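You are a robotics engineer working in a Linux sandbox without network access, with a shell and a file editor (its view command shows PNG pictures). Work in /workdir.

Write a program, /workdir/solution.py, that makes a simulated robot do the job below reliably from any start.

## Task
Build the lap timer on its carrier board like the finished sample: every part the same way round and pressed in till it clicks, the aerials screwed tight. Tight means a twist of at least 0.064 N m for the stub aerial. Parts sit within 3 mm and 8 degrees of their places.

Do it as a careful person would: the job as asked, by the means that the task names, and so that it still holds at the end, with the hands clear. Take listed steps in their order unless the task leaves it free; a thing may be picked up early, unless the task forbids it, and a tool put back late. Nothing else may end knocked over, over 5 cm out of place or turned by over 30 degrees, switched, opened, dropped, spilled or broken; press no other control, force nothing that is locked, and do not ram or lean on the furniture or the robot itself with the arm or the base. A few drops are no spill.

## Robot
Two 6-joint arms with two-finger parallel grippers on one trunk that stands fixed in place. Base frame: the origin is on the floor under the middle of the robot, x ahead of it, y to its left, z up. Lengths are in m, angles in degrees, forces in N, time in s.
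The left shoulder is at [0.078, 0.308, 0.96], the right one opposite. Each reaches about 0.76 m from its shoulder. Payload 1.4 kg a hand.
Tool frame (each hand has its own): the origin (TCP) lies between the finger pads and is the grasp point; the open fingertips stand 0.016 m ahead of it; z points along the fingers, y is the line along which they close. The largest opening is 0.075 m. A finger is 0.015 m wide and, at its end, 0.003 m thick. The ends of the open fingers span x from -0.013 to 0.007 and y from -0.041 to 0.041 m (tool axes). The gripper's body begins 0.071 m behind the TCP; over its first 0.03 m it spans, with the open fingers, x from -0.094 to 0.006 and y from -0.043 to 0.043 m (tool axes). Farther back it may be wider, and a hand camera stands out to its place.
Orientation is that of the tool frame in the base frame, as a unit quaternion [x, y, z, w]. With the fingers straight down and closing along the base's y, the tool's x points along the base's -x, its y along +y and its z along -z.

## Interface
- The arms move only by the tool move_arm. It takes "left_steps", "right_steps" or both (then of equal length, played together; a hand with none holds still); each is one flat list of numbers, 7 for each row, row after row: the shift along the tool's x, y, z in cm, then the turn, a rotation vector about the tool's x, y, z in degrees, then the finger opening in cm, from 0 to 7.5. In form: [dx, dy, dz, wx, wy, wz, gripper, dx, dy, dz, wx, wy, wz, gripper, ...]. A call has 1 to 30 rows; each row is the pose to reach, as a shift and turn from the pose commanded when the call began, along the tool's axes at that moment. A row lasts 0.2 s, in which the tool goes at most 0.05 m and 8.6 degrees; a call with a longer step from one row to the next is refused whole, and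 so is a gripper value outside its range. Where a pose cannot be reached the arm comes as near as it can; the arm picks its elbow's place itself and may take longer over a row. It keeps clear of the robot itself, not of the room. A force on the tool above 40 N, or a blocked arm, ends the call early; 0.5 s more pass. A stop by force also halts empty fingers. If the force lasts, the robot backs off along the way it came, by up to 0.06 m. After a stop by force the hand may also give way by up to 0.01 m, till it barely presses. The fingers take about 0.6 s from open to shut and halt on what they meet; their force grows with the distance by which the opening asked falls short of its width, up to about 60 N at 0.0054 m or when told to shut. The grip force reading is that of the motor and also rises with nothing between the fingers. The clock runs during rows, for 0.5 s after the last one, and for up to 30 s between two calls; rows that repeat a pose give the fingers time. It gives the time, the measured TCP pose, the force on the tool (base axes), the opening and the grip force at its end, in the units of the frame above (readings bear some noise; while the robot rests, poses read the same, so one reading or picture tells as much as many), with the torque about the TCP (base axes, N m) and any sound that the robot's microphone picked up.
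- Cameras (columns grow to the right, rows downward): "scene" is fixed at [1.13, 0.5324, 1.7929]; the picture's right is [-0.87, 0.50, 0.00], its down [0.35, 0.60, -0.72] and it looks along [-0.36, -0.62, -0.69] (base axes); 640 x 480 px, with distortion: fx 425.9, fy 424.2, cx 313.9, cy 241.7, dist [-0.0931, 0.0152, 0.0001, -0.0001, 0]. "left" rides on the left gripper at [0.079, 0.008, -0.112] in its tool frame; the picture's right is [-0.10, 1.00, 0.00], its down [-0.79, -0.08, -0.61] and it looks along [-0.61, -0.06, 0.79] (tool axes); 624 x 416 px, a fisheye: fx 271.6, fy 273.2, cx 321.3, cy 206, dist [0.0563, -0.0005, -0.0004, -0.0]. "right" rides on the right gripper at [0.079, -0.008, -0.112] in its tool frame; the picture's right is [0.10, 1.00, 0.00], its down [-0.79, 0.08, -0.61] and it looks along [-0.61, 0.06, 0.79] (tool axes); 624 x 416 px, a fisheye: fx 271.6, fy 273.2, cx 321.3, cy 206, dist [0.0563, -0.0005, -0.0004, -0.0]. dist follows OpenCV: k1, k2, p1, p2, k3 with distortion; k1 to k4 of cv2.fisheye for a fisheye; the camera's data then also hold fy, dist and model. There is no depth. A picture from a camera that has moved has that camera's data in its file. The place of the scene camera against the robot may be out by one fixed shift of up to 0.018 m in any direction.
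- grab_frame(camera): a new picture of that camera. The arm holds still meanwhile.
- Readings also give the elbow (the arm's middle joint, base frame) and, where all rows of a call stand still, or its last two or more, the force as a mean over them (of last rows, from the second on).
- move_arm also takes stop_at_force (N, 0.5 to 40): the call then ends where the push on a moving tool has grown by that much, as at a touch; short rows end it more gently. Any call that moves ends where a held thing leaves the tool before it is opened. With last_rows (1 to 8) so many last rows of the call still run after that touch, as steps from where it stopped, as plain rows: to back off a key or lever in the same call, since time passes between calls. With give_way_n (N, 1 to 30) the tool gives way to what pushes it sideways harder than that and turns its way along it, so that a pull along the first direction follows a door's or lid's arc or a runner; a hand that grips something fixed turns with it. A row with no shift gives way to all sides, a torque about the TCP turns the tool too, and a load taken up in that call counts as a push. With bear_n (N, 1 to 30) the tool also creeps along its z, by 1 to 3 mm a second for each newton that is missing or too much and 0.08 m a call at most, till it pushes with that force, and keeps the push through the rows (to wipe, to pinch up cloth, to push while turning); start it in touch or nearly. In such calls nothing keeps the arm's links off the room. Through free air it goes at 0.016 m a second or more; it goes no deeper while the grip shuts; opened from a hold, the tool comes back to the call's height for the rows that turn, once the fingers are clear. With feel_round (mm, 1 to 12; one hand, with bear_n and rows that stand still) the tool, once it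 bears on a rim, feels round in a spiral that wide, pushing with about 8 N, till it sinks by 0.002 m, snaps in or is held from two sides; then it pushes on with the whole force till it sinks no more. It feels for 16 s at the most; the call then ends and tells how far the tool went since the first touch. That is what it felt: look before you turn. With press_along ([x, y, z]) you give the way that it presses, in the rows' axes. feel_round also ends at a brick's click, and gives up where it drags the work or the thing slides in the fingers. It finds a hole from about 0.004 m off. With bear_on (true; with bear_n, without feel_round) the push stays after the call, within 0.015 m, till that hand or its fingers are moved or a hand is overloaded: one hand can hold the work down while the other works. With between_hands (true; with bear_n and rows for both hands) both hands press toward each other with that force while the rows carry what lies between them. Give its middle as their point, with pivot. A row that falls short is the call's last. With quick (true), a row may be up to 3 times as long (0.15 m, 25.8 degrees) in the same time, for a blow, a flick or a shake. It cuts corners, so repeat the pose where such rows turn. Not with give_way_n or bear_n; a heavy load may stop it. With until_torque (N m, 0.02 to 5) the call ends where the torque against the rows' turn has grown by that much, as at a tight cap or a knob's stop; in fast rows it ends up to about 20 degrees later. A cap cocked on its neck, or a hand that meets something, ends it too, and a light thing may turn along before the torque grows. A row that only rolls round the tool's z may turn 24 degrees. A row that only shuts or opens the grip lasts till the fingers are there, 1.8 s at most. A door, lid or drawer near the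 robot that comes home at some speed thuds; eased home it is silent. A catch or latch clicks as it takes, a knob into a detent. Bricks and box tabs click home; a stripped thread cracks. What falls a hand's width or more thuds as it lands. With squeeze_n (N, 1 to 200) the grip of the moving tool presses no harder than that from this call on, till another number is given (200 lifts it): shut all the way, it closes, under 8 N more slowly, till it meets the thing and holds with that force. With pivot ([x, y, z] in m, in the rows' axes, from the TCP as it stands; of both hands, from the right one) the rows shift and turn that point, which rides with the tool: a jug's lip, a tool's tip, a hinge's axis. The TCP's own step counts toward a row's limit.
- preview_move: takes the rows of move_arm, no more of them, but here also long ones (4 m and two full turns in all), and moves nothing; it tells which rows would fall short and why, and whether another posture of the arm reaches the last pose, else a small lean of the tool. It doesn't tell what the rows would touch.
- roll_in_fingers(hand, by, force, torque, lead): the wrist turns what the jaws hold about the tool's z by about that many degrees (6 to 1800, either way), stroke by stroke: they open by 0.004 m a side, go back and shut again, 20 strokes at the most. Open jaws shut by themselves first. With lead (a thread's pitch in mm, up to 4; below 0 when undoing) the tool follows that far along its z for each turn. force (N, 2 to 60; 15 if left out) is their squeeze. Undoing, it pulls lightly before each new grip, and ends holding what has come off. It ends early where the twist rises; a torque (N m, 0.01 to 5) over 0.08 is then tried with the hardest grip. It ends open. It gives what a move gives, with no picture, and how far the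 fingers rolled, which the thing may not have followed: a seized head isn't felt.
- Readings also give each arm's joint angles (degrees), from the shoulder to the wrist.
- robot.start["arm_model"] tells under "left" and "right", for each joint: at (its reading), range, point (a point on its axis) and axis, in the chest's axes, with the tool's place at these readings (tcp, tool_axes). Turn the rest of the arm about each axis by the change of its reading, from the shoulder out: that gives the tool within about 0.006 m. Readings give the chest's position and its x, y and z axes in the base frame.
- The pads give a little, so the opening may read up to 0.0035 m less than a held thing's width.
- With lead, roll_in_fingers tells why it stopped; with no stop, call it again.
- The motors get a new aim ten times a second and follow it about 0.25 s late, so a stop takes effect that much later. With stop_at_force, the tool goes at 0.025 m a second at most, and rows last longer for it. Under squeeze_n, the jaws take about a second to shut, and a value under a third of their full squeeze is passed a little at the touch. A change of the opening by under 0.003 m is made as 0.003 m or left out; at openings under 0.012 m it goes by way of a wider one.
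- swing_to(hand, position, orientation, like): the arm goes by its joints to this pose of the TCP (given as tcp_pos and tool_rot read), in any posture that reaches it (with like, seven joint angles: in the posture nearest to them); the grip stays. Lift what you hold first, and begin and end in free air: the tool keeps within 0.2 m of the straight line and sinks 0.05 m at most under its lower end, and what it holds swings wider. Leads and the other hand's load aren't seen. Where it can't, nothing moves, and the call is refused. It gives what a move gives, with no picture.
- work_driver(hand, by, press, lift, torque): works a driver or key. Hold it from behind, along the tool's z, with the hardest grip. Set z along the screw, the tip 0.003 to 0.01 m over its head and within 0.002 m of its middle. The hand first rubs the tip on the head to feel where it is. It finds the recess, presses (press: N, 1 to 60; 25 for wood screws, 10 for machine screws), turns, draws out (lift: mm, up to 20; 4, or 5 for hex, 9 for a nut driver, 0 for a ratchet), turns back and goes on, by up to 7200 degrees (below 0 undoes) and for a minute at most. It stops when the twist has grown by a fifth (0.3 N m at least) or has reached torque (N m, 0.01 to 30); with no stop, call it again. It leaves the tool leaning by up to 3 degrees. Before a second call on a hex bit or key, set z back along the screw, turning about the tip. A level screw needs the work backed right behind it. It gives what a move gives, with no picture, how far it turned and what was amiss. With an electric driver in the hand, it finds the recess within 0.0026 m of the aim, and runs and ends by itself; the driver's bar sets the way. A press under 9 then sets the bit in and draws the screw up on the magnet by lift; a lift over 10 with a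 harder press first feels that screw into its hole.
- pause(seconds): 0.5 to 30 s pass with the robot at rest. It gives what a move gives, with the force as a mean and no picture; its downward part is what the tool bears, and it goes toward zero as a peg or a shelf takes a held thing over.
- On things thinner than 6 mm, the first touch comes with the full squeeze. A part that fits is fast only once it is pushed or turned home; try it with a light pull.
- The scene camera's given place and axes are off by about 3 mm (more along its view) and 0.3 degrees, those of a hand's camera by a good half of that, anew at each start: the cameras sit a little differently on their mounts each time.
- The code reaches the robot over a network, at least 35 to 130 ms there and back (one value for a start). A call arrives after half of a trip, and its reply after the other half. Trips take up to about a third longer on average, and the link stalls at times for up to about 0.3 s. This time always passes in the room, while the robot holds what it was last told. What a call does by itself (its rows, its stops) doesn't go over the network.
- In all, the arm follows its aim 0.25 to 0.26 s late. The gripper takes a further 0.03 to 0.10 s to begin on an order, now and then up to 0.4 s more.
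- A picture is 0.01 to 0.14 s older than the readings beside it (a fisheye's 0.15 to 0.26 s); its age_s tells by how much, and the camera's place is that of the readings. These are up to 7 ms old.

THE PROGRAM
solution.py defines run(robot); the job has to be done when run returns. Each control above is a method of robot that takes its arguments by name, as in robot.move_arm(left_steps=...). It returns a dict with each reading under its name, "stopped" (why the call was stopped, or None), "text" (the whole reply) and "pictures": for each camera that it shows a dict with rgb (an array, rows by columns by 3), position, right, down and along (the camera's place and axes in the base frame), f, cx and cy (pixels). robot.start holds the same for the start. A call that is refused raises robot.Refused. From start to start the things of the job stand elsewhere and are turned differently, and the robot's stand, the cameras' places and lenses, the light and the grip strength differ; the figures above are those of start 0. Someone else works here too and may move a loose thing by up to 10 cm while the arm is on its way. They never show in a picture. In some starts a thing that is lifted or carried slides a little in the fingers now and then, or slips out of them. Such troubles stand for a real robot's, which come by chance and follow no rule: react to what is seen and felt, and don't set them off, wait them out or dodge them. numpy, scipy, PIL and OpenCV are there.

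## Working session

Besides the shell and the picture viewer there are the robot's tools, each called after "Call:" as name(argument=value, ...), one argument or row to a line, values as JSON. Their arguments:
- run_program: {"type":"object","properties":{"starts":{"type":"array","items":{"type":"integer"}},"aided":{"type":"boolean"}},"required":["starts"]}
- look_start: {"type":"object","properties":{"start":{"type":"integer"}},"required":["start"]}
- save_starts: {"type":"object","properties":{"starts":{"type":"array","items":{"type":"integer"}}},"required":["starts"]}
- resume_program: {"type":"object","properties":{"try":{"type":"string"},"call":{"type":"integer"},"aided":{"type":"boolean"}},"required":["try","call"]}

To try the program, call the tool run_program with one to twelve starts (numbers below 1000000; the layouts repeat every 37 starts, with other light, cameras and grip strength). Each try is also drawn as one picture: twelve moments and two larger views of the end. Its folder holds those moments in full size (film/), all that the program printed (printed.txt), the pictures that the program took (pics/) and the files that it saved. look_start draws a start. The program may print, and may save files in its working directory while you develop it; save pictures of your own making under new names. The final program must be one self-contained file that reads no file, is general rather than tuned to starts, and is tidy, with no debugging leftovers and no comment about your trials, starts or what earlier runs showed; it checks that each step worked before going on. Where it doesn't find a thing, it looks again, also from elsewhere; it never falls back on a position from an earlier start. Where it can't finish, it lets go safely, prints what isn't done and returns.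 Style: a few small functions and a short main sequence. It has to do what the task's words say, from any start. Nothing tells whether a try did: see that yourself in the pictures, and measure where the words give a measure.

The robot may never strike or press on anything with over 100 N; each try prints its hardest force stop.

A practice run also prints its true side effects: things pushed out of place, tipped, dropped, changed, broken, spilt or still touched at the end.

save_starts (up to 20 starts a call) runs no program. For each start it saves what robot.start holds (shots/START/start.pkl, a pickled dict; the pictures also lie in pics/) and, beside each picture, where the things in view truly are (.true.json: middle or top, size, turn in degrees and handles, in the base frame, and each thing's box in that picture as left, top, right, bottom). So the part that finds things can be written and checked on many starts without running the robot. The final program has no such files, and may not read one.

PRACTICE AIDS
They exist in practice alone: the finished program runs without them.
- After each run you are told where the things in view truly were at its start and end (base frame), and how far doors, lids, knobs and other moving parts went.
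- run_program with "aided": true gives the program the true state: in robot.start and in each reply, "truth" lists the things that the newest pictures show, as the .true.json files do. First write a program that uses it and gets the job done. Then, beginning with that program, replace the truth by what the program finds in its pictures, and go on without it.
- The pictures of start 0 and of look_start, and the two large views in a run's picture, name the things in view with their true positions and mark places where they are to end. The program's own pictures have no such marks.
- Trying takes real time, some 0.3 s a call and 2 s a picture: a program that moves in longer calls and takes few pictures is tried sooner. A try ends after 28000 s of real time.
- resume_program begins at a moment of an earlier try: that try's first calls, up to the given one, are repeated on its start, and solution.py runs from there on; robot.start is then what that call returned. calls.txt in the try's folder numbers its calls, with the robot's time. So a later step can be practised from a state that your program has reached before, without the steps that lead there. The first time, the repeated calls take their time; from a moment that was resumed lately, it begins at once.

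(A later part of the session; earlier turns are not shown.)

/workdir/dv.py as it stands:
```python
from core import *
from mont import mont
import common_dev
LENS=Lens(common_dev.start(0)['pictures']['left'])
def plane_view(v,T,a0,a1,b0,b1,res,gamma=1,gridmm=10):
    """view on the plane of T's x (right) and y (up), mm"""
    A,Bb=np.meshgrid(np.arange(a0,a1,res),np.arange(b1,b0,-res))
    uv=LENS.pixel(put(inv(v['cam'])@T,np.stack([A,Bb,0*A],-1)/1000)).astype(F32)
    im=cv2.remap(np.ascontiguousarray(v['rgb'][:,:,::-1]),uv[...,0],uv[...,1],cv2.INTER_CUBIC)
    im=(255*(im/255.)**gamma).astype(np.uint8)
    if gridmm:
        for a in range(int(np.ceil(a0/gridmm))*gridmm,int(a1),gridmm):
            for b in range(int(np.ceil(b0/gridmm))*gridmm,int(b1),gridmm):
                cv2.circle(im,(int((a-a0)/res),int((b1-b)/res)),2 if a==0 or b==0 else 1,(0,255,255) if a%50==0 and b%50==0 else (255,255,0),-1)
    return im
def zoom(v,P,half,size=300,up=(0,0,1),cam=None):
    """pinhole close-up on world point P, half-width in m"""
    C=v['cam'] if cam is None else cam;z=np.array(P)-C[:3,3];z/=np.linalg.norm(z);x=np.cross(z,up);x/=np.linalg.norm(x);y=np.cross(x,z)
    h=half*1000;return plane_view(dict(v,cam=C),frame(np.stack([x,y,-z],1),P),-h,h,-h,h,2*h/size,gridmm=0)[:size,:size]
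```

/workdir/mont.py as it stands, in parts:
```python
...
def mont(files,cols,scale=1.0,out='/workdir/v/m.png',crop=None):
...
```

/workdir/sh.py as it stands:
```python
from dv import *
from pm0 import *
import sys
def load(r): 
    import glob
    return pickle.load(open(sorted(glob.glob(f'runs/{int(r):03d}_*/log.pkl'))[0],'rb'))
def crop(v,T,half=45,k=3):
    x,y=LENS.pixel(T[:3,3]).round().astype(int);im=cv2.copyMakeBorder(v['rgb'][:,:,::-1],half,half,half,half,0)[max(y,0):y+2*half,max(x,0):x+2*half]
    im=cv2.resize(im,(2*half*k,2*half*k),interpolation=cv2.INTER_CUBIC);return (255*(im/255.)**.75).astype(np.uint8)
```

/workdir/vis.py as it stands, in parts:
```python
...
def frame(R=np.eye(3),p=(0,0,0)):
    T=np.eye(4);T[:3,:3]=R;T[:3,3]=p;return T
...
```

Call:
resume_program(
  try="runs/007_start33",
  call=25,
)

```text
start 33: the program ran to its end; ended at 109 s after 39 calls; force stops 0; side effects: lt receiver3 is still touched; picture: runs/019_start33/film.png
truly, at the start (base frame, m): video receiver module middle [0.314, -0.233, 0.771], turned -94.0 degrees; video receiver module middle [0.358, -0.408, 0.774], turned 173.0 degrees; video receiver module middle [0.287, -0.142, 0.768], turned 138.0 degrees; video receiver module middle [0.456, -0.221, 0.768], turned -109.0 degrees; green processor module middle [0.317, -0.06, 0.768], turned 112.0 degrees; purple logger module middle [0.339, -0.112, 0.767], turned 141.0 degrees; blue display module middle [0.481, -0.159, 0.767], turned -42.0 degrees; red power module middle [0.321, -0.528, 0.768], turned -116.0 degrees; round buzzer middle [0.313, -0.37, 0.775], turned -96.0 degrees; yellow fuse middle [0.351, -0.474, 0.766], turned 56.0 degrees; round cell middle [0.388, 0.275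, 0.779], turned 176.0 degrees; round cell middle [0.312, 0.124, 0.769], turned -21.0 degrees; stub aerial middle [0.449, 0.167, 0.776], turned 152.0 degrees; stub aerial middle [0.416, 0.173, 0.776], turned 37.0 degrees; stub aerial middle [0.385, 0.182, 0.776], turned 50.0 degrees; stub aerial middle [0.536, 0.223, 0.766], turned -5.0 degrees
truly, at the end (base frame, m): video receiver module middle [0.358, -0.408, 0.774], turned 173.0 degrees; video receiver module middle [0.287, -0.142, 0.768], turned 138.0 degrees; video receiver module middle [0.486, -0.024, 0.794], turned -90.0 degrees; green processor module middle [0.317, -0.06, 0.768], turned 112.0 degrees; purple logger module middle [0.339, -0.112, 0.767], turned 141.0 degrees; blue display module middle [0.481, -0.159, 0.767], turned -42.0 degrees; red power module middle [0.321, -0.528, 0.768], turned -116.0 degrees; round buzzer middle [0.313, -0.37, 0.775], turned -96.0 degrees; yellow fuse middle [0.351, -0.474, 0.766], turned 56.0 degrees; round cell middle [0.388, 0.275, 0.779], turned 176.0 degrees; round cell middle [0.312, 0.124, 0.769], turned -21.0 degrees; stub aerial middle [0.449, 0.167, 0.776], turned 152.0 degrees; stub aerial middle [0.416, 0.173, 0.776], turned 37.0 degrees; stub aerial middle [0.385, 0.182, 0.776], turned 50.0 degrees; stub aerial middle [0.536, 0.223, 0.766], turned -5.0 degrees; red key cap middle [0.486, 0.2, 0.775], turned 106.0 degrees
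 hover t=41.4/6/1 p=[ 23.9  -26.41  33.1 ] lag=[0.84 0.54 4.96] F=[-1.9 -0.3  0.2] M=[-0.03  0.02 -0.05] w=0.0228 gf=52.9 
OWN [ 1.11  1.78 13.27  0.35 -1.31  0.52] rigid [ 0.53  1.57 13.51  0.08 -0.53  0.43]
land [-2.35 -1.47  6.84  0.25] [-0.3 -0.1  2.6]
OWN [-1.81 -1.75  6.86 -0.24 -0.46  0.17] rigid [-2.66 -1.94  7.2  -0.39  0.49  0.07]
(-1, -0.3, 0) land [-2.35 -1.47  6.84  0.25] 2.6 8N [-2.79 -1.81  5.97  0.44] 7.7 24N [-7.24 -5.66  1.13  0.25] [ 1.5  0.9 21. ] None
OWN [-1.78 -1.75  6.81 -0.56 -0.98  0.01] rigid [-2.62 -1.92  7.16 -0.7  -0.01 -0.09]
land [-3.04 -0.47  7.01  0.02] [1.5 1.4 2. ]
OWN [-2.18 -1.5   6.79 -0.12 -0.55 -0.22] rigid [-3.05 -1.69  7.14 -0.32  0.52 -0.3 ]
(-2.5, 0, 0) land [-3.04 -0.47  7.01  0.02] 2.0 8N [-3.23 -2.36  5.64 -0.13] 6.7 24N [-7.16 -4.58  1.78 -0.02] [-1.2 -1.6 20.4] None
OWN [-2.46 -1.5   6.88 -0.34 -0.9  -0.32] rigid [-3.07 -1.67  7.07 -0.56  0.15 -0.4 ]
land [ 1.48 -0.61  6.56  0.28] [-4.9 -3.   1.4]
OWN [ 0.62 -0.07  7.46 -0.12 -0.15  0.24] rigid [ 0.62 -0.13  7.35 -0.27  0.65  0.1 ]
(3, 0, 0) land [ 1.48 -0.61  6.56  0.28] 1.4 8N [ 0.67 -1.01  4.04  0.25] 6.6 24N [-2.68 -3.65 -4.34  0.36] [ 0.3  0.7 19.4] snap
OWN [ 0.78 -0.39  0.66 -0.26 -1.06  0.15] rigid [ 0.64 -0.47  0.47 -0.39  0.31  0.03]
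  second pull None
land [3.96 0.52 6.49 0.29] [-4.6 -2.4  2.3]
OWN [ 0.31 -1.48  7.62 -0.04 -0.25 -1.  ] rigid [ 0.58 -1.51  7.33 -0.18  0.44 -1.17]
(4, 1, 0) land [3.96 0.52 6.49 0.29] 2.3 8N [2.72 1.33 4.58 0.48] 6.5 24N [ 0.38 -1.45 -4.04  0.61] [-0.5 -0.3 19.4] snap
OWN [ 0.79 -0.28  0.64 -0.06 -1.37 -0.95] rigid [ 0.65 -0.35  0.47 -0.24 -0.08 -1.08]
  second pull None
land [ 0.4  -0.06  6.59  0.29] [1.4 1.3 2.6]
OWN [-4.55 -3.03  7.1   0.15 -0.5  -1.25] rigid [-4.96 -3.15  7.13 -0.11  0.69 -1.36]
(1, -0.3, 0) land [ 0.4  -0.06  6.59  0.29] 2.6 8N [ 0.02 -1.67  5.03  0.4 ] 9.1 24N [-4.19 -4.22  1.27  0.35] [-1.3  0.3 21.4] None
OWN [-4.71 -3.07  7.1  -0.02 -0.93 -1.22] rigid [-4.9  -3.16  7.01 -0.27  0.05 -1.37]
```

```bash
cd /workdir && head -7 runs/019*/printed.txt | cut -c1-200; python3 -c "
from sh import *
D=load(19);L=D['log'];T=L[0]['fits'][0][1]
mont([crop(v,T@frame(p=[0,0,-.003]),40,4) for v in L[1::2]+L[2::2]],5,1)"
```

```text
 hover t=41.4/6/1 p=[ 23.9  -26.41  33.1 ] lag=[0.84 0.54 4.96] F=[-1.9 -0.3  0.2] M=[-0.03  0.02 -0.05] w=0.0228 gf=52.9 
OWN [ 1.11  1.78 13.27  0.35 -1.31  0.52] rigid [ 0.53  1.57 13.51  0.08 -0.53  0.43]
land [-2.35 -1.47  6.84  0.25] [-0.3 -0.1  2.6]
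OWN [-1.81 -1.75  6.86 -0.24 -0.46  0.17] rigid [-2.66 -1.94  7.2  -0.39  0.49  0.07]
(-1, -0.3, 0) land [-2.35 -1.47  6.84  0.25] 2.6 8N [-2.79 -1.81  5.97  0.44] 7.7 24N [-7.24 -5.66  1.13  0.25] [ 1.5  0.9 21. ] None
OWN [-1.78 -1.75  6.81 -0.56 -0.98  0.01] rigid [-2.62 -1.92  7.16 -0.7  -0.01 -0.09]
land [-3.04 -0.47  7.01  0.02] [1.5 1.4 2. ]
```

View /workdir/v/m.png

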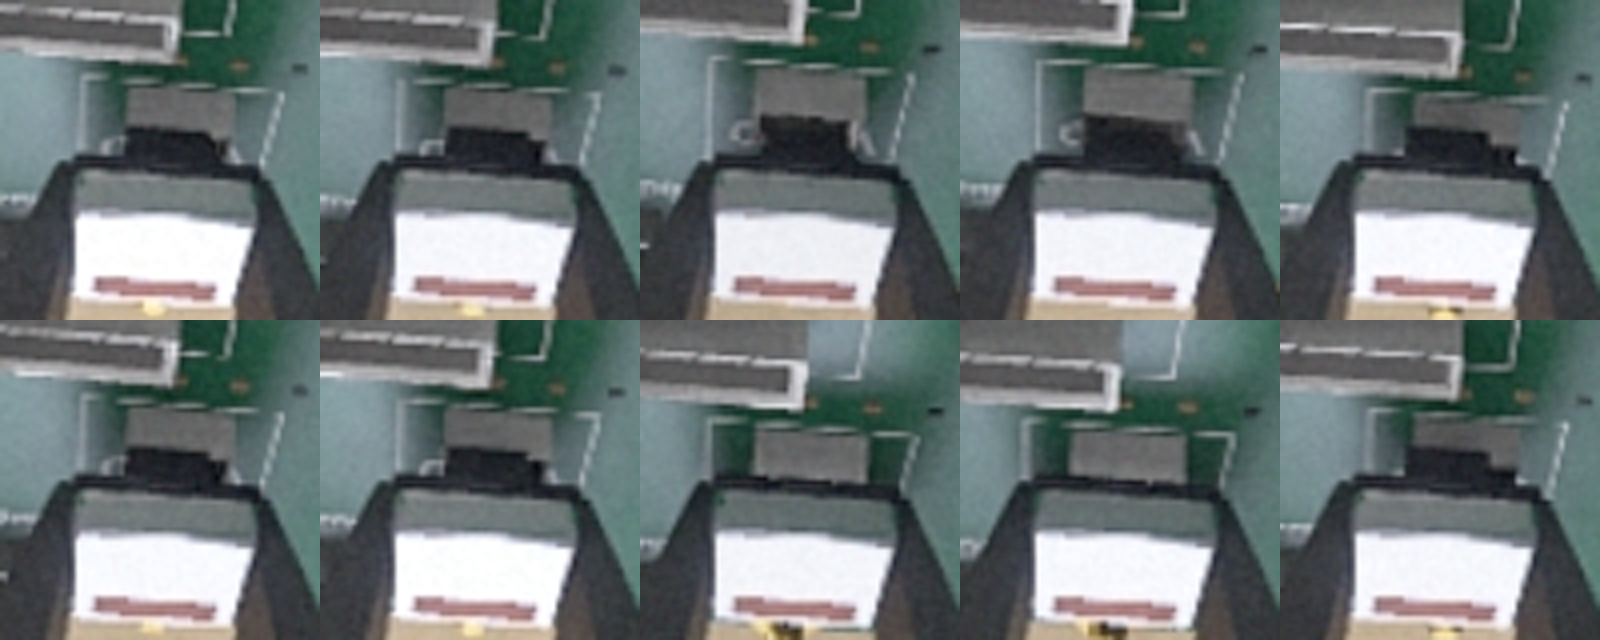

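```bash
cd /workdir; ls -la; wc -l *.py; cat core.py
```

```text
total 1196
drwxr-xr-x  8 agent agent   4096 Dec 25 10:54 .
drwxr-xr-x 22 root  root    4096 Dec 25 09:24 ..
drwxr-xr-x  2 agent agent   4096 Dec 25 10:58 __pycache__
-rw-r--r--  1 agent agent   1775 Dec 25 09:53 ba.py
-rw-r--r--  1 agent agent   1857 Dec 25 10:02 bmodel.py
-rw-r--r--  1 agent agent   1374 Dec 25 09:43 boards.json
-rw-r--r--  1 agent agent   1180 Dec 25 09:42 common_dev.py
-rw-r--r--  1 agent agent  11202 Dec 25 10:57 core.py
-rw-r--r--  1 agent agent   1199 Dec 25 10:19 dv.py
-rw-r--r--  1 agent agent   1015 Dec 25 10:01 g0.pkl
-rw-r--r--  1 agent agent   1015 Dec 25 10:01 g1.pkl
-rw-r--r--  1 agent agent   3666 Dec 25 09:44 lib0.py
-rw-r--r--  1 agent agent    887 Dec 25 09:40 mont.py
-rw-r--r--  1 agent agent   3060 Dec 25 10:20 o0.txt
-rw-r--r--  1 agent agent   2260 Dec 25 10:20 o1.txt
-rw-r--r--  1 agent agent    859 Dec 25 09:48 pg.py
-rw-r--r--  1 agent agent 525519 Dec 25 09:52 pg33.pkl
-rw-r--r--  1 agent agent 525519 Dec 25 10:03 pg33b.pkl
drwxr-xr-x  2 agent agent   4096 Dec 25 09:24 pics
-rw-r--r--  1 agent agent   3945 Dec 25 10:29 pm0.py
drwxr-xr-x 20 agent agent   4096 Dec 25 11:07 runs
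-rw-r--r--  1 agent agent    457 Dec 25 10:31 sh.py
drwxr-xr-x 39 agent agent   4096 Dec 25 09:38 shots
-rw-r--r--  1 agent agent   2151 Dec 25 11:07 solution.py
drwxr-xr-x  3 agent agent   4096 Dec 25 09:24 start0
-rw-r--r--  1 agent agent    635 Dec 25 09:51 t1.py
-rw-r--r--  1 agent agent    558 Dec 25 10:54 t10.py
-rw-r--r--  1 agent agent    593 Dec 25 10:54 t11.py
-rw-r--r--  1 agent agent    978 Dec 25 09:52 t2.py
-rw-r--r--  1 agent agent    387 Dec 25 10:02 t2b.py
-rw-r--r--  1 agent agent    386 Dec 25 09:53 t3.py
-rw-r--r--  1 agent agent   1698 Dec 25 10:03 t4.py
-rw-r--r--  1 agent agent   1744 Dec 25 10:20 t5.py
-rw-r--r--  1 agent agent   1045 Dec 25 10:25 t6.py
-rw-r--r--  1 agent agent   2200 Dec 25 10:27 t7.py
-rw-r--r--  1 agent agent    863 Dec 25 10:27 t8.py
-rw-r--r--  1 agent agent   1337 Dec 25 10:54 t9.py
drwxr-xr-x  2 agent agent   4096 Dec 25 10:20 v
-rw-r--r--  1 agent agent   8474 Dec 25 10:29 vis.py
   33 ba.py
   23 bmodel.py
   26 common_dev.py
  171 core.py
   19 dv.py
   66 lib0.py
   16 mont.py
   16 pg.py
   40 pm0.py
    9 sh.py
   31 solution.py
   15 t1.py
   11 t10.py
    9 t11.py
   19 t2.py
   10 t2b.py
   10 t3.py
   32 t4.py
   30 t5.py
   17 t6.py
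   31 t7.py
   14 t8.py
   23 t9.py
  153 vis.py
  824 total
from vis import *
from bmodel import *
from scipy.optimize import least_squares
import pickle,time
np.set_printoptions(precision=2,suppress=True,linewidth=170)
DOWN=np.diag([-1.,1,-1]);U=np.r_[[1e3]*3,[57.3]*3]
T0=time.time();PCB_Z=.7676;BENCH=.76
def grip(p,yaw=0,pitch=0,roll=0): return frame(rot('z',yaw)@rot('y',-pitch)@rot('z',roll)@DOWN,p)
def shift(T,d): return frame(T[:3,:3],T[:3,3]+d)
def turn(i,deg):
    c,s=np.cos(np.radians(deg)),np.sin(np.radians(deg));a,b=(i+1)%3,(i+2)%3
    R=np.eye(3);R[a,a]=R[b,b]=c;R[b,a]=s;R[a,b]=-s;return R
def fk(s,q):
    R=turn(2,-s*q[0]);p=np.array([.06,.3*s,.96])+R@[.02,0,0]
    for a,d in((q[1],(0,0,.264)),(q[2]-90,(.245,0,.06)),(q[3]-90,(0,0,-.074))):
        R=R@turn(1,a);p=p+R@d
    R=R@turn(0,s*(q[4]-90))@turn(2,s*q[5])
    return frame(R@DOWN,p+R@[-.044,0,-.1663])
def ik(s,T):
    w=T[:3,3]+T[:3,:3]@[-.044,0,-.1663]-[.06,.3*s,.96]
    az=np.arctan2(w[1],w[0]);R=turn(2,-np.degrees(az))@T[:3,:3]@DOWN
    ph,al,be=np.arctan2(R[0,2],R[2,2]),-np.arcsin(R[1,2]),np.arctan2(R[1,0],R[1,1])
    r=np.hypot(w[0],w[1])-.02+.074*np.sin(ph);z=w[2]+.074*np.cos(ph)
    d=np.hypot(r,z);L1,L2=.264,np.hypot(.245,.06)
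    e=np.arccos(np.clip((d*d-L1*L1-L2*L2)/(2*L1*L2),-1,1))
    q2=np.arctan2(r,z)-np.arctan2(L2*np.sin(e),L1+L2*np.cos(e));q3=e+np.arctan2(.06,.245)
    return np.degrees([-s*az,q2,q3,ph-q2-q3+np.pi,np.pi/2+s*al,s*be]),L1+L2-d
def jac(side,q,p):
    T=fk(side,q);J=[]
    for d in np.eye(6)*1e-3:
        D=fk(side,q+d)@inv(T);J.append(np.r_[put(D,p)-p,Rot.from_matrix(D[:3,:3]).as_rotvec()]/np.radians(1e-3))
    return np.array(J).T
KP=np.array([80,80,80,10,10,10.])
def given(p):
    u,_,vt=np.linalg.svd(np.stack([p['right'],p['down'],p['along']],1));return frame(u@vt,p['position'])
def sag(q):
    a=np.radians(q);r3=.264*np.sin(a[1]);r4=.2522*np.sin(a[1]+a[2]-.2402);c=-.1*np.sin(a[1]+a[2]+a[3]-np.pi)
    return np.array([0,c+r4*1.8+r3*3,c+r4*1.8,c,0,0])
SAG=np.array([0,0,1.8,7.5,0,0])
SECTIONS=np.array([(16,5,-6,3),(-13,6.6,-30.7,7),(-38,7,-55,17),(-48,7,-95,23),(-71,7,-95,24)])
DARK=(40,38,40)
def hand(w):
    S=[box(-44,0,100,86,-101,-69,DARK)]
    for s in(1,-1):
        R=[[[a,s*(w/2+t0),z] for a,t0 in((xf,.4),(xf,t),(xb,t),(xb,.5))] for z,xf,xb,t in SECTIONS]
        S+=[hull(a+b,DARK) for a,b in zip(R,R[1:])]
    return S
class Arm:
    def __init__(s,bot,name,side):
        s.bot,s.name,s.side=bot,name,side;s.err=np.zeros(18);s.open=7.5;s.tips=[]
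        s.aim=s.reading();s.lens=Lens(bot.robot.start.get('pictures',{}).get(name) or pickle.load(open('/workdir/shots/0/start.pkl','rb'))['pictures']['left'])
        a=np.radians(5.6)*-side;b=np.radians(37.75)
        R=turn(2,90+side*5.6)@turn(0,-37.75)
        s.mount0=frame(R,[.0789,.0077*side,-.1123])
    def get(s,k): return np.array(s.bot.last[s.name+'_'+k])
    def joints(s): return np.delete(s.get('joint angles'),2)
    def reading(s): return frame(Rot.from_quat(s.get('tool_rot')).as_matrix(),s.get('tcp_pos'))
    def bend(s,q,e=None):
        e=s.err if e is None else e
        return fk(s.side,q+e[:6]+(SAG+e[12:18])*sag(q))@inv(fk(s.side,q))
    def mount(s,e=None): return s.mount0@step((s.err if e is None else e)[6:12]/U)
    def now(s): return s.bend(s.joints())@s.reading()
    def told(s,T):
        A=T
        for _ in range(3): A=inv(s.bend(ik(s.side,A)[0]))@T
        return A
    def room(s,T):
        q,m=ik(s.side,s.told(T));return min(m*500,88-abs(q[3]),118-abs(q[5]),88-abs(q[4]-90),175-q[2])
    def show(s,tag=''):
        r=s.bot.last;E=inv(s.aim)@s.reading()
        extra={k:v for k,v in r.items() if k not in('text','truth','pictures','time','chest position','chest axes') and not k.startswith(('left_','right_','stopped in')) and 'joints allow' not in k and v is not None}
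        print(f" {tag} t={r['time']}/{time.time()-T0:.0f}/{time.process_time():.0f} p={(inv(s.bot.B)@s.now())[:3,3]*1e3} lag={(s.reading()[:3,3]-s.aim[:3,3])*1e3} F={s.get('contact_force')} M={s.get('ft_torque')} w={s.get('grip_width')} gf={s.get('grip_force')}",extra or '',flush=True)
    def send(s,rows,tag='',**kw):
        for k in range(0,len(rows),30):
            C=inv(s.aim);flat=[]
            for T in rows[k:k+30]:
                D=C@T;flat+=[*(D[:3,3]*100),*Rot.from_matrix(D[:3,:3]).as_rotvec(degrees=True),s.open]
            r=s.bot.last=s.bot.robot.move_arm(**{s.name+'_steps':[float(x) for x in flat]},**kw)
            s.aim=T;s.bot.moves.append(dict(h=s.name,rows=rows[k:k+30],kw=kw,read=s.reading(),q=s.joints(),F=s.get('contact_force'),M=s.get('ft_torque'),text=r['text']))
            if tag or r['stopped'] or any('out of reach' in k for k in r): s.show(tag)
            if r['stopped'] or any('out of reach' in k for k in r) or 'bear_n' in kw:
                s.aim=s.reading();return False
        return True
    def go(s,*Ts,g=None,v=.035,w=7.5,hold=1,raw=False,**kw):
        if g is not None: s.open=g
        rows=[];A=s.aim
        for T in Ts:
            T=T if raw else s.told(T);x=gap(A,T);n=int(max(np.linalg.norm(x[:3])/v,np.degrees(np.linalg.norm(x[3:]))/w))+1
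            rows+=[A@step(x*i/n) for i in range(1,n+1)];A=T
        return s.send(rows+[A]*hold,**kw)
    def loaded(s,A,p,wrench):
        q=ik(s.side,A)[0];return fk(s.side,q+np.degrees(jac(s.side,q,put(A,p)).T@wrench/KP))
    def settle(s,T,tol=(.5,.5,1.5),tries=5,tag=''):
        for i in range(tries):
            d=T[:3,3]-s.now()[:3,3]
            if (np.abs(d)*1e3<tol).all(): break
            s.go(shift(s.aim,d*np.array([.8,.8,.5])*(np.abs(d)*1e3>np.array(tol)/2)),raw=True,hold=0)
        if tag: s.show(f'{tag} settled {i} {(T[:3,3]-s.now()[:3,3])*1e3}')
    def look(s,tag=''):
        f=s.bot.robot.grab_frame(camera=s.name);p=f['pictures'][s.name]
        v=dict(h=s.name,tag=tag,rgb=p['rgb'],q=s.joints(),tool=given(p)@inv(s.mount0),w=float(s.get('grip_width')),truth=f.get('truth'),read={k:x for k,x in s.bot.last.items() if k not in('pictures','truth')})
        v['cam']=s.camera(v);v['hands']={a.name:a.now() for a in s.bot.arms};v['err']=s.err.copy();s.bot.log.append(v);return v
    def mask(s,w,fingers=True):
        m=np.zeros((s.lens.h,s.lens.w),np.uint8);M=inv(s.mount())
        for k,b in enumerate(hand(w)):
            if fingers or k not in(1,2,5,6): cv2.fillConvexPoly(m,cv2.convexHull(s.lens.pixel(put(M,b[2])).round().astype(np.int32)),1)
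        m[int(s.lens.pixel(put(M,[.006,0,-.066]))[1]):]=1
        return cv2.dilate(m,np.ones((7,7),np.uint8))==0
    def fingers(s,v):
        from scipy.ndimage import map_coordinates
        G=blur(v['rgb'].astype(F32).mean(2),.7);M=inv(s.mount0);out=[];z=np.arange(14,-37,-2.);k=np.arange(-9,9.01,.1)
        xf,xb,t=[np.interp(-z,-SECTIONS[:,0],c) for c in SECTIONS.T[1:]]
        for side in(1,-1):
            for P,way in((np.c_[xf,side*(v['w']*500+t),z],side),(np.c_[xb,side*(v['w']*500+.5+0*z),z][:11],-side)):
                P=put(M,P/1000);u=s.lens.pixel(P);n=np.gradient(u,axis=0)[:,::-1]*[1,-1];n*=np.sign(n[:,:1])*way/np.linalg.norm(n,axis=1,keepdims=True)
                Q=u[:,None]+n[:,None]*k[:,None];pr=map_coordinates(G,[Q[...,1],Q[...,0]])
                g=(pr[:,10:]-pr[:,:-10])*(np.minimum.accumulate(pr,1)[:,:-10]<70)/(pr[:,:-10]+20)
                J=np.stack([((s.lens.pixel(P-e)-u)*n).sum(1)*10 for e in np.eye(3)*1e-4],1)
                out.append(np.c_[k[5:-5][g.argmax(1)],J]*np.clip(g.max(1)/.4,0,1)[:,None])
        A=np.concatenate(out);x=least_squares(lambda x:np.r_[A[:,1:]@x-A[:,0],x*.15],np.zeros(3),loss='cauchy',f_scale=.4).x
        s.tips.append(put(M,[0,0,0])-x/1000)
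    def fit(s,v,solids,T,sd,others=(),sigs=(2,2,1.3,1.3,.9,.9,.9),tag=''):
        C=inv(v['cam']);w=v['w']*1000
        O=[(hand(w),inv(s.mount()))]+[(S,C@X) for S,X in others]
        T1,H,r=align(s.lens,v['rgb'],solids,C@T,O,np.diag((U/sd)**2),sigs,s.mask(w,False))
        v.setdefault('fits',[]).append((tag,T1))
        if tag: print(' fit',tag,gap(C@T,T1)*U,r['w'].mean().round(2),len(r['w']))
        return v['cam']@T1,H
    def camera(s,v,e=None): return s.bend(v['q'],e)@v['tool']@s.mount(e)
class Bot:
    def __init__(s,robot):
        s.robot=robot;s.last=robot.start;s.log=[];s.moves=[];s.sights=[];s.B=np.eye(4)
        s.left,s.right=s.arms=Arm(s,'left',1),Arm(s,'right',-1);s.solids=board()
    def sight(s,arm,v,coarse=False,mask=None,others=()):
        T=inv(arm.camera(v))@s.B;m=arm.mask(v['w']*1000) if mask is None else mask;T0=T
        if coarse: T,n=snap(arm.lens,v['rgb'],s.solids,T,45,40,m,np.r_[[50]*3,[15]*3])
        T,n=snap(arm.lens,v['rgb'],s.solids,T,10,28,m,np.r_[[100]*3,[20]*3])
        T,H,r=align(arm.lens,v['rgb'],s.solids,T,others,mask=m,sigs=(1.5,1.1,.9,.9))
        print('sight',arm.name,n,gap(T0,T)*U,r['w'].mean().round(2))
        v['board']=T
        if n>20: s.sights.append((arm,v,T,np.linalg.cholesky(inv(inv(H)+np.diag((np.r_[[.5]*3,[.15]*3]/U)**2))).T));s.calibrate()
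        v['cam']=arm.camera(v);return T
    def calibrate(s):
        sd=np.r_[[2]*6,1.2,1.2,1.7,[.15]*3,1e-3,.4,.7,2,1e-3,1e-3]
        def B(x): return frame(turn(2,x[2]),[x[0]/1e3,x[1]/1e3,PCB_Z])
        def res(x):
            e={s.left:x[3:21],s.right:x[21:]}
            return np.concatenate([W@gap(T,inv(a.camera(v,e[a]))@B(x)) for a,v,T,W in s.sights]+[(put(inv(a.mount(e[a])),[0,0,0])-np.median(a.tips,0))*1e3/[.15,.3,.8] for a in s.arms if a.tips]+[x[3:21]/sd,x[21:]/sd,[x[2]/1.]])
        x=np.r_[s.B[:2,3]*1e3,np.degrees(np.arctan2(s.B[1,0],s.B[0,0])),s.left.err,s.right.err]
        for _ in range(2):
            r=res(x);J=np.stack([res(x+d)-r for d in np.eye(39)*1e-3],1)*1e3;x=x-np.linalg.lstsq(J,r,rcond=None)[0]
        s.B=B(x);s.left.err,s.right.err=x[3:21],x[21:]
    def save(s): pickle.dump(dict(log=s.log,moves=s.moves,B=s.B,tips={a.name:a.tips for a in s.arms},aim={a.name:a.aim for a in s.arms},err={a.name:a.err for a in s.arms},sights=[(a.name,{k:v[k] for k in('q','tool')},T,W) for a,v,T,W in s.sights]),open('log.pkl','wb'))
    def load(s,f):
        d=pickle.load(open(f,'rb'));s.B=d['B']
        for a in s.arms: a.err=d['err'][a.name];a.tips=d['tips'][a.name];a.open=0 if a.get('grip_force')>3 else min(7.5,float(a.get('grip_width'))*100)
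        s.sights=[(getattr(s,n),v,T,W) for n,v,T,W in d['sights']];return d
    def start(s):
        p=s.robot.start['pictures']['scene']
        from common_dev import ortho
        res=.002;im=ortho(p,0.25,0.85,-0.55,0.4,0.768,res).astype(float)+8
        g=((im[...,1]>1.12*im[...,2])&(im[...,1]>1.02*im[...,0])).astype(np.float32)
        k=lambda w,h: cv2.blur(g,(int(w/res),int(h/res)))*int(w/res)*int(h/res)
        sc=2*k(.22,.14)-k(.25,.17);sc[:,int((0.4+0.14)/res):]=-1e9
        i,j=np.unravel_index(sc.argmax(),sc.shape);s.B=frame(p=[0.85-i*res,0.4-j*res,PCB_Z])
        for a in s.arms[::-1]:
            for k,(d,yaw,pitch) in enumerate([((0.02,.05,.12),0,10),((.03,.0,.06),-50,10),((.05,.07,.05),20,25)]):
                while a.room(T:=grip(s.B[:3,3]+np.array(d)*[1,a.side,1],yaw*a.side,pitch))<4: pitch+=3;d=np.array(d)-[.004,0,0]
                a.go(T,hold=2);v=a.look('cal');a.fingers(v);s.sight(a,v,coarse=k==0)
            a.go(shift(T,[0,0,.08]),grip([.38,.33*a.side,.92],0,10))
        print('B',s.B[:3,3]*1e3,s.left.err,s.right.err)
```

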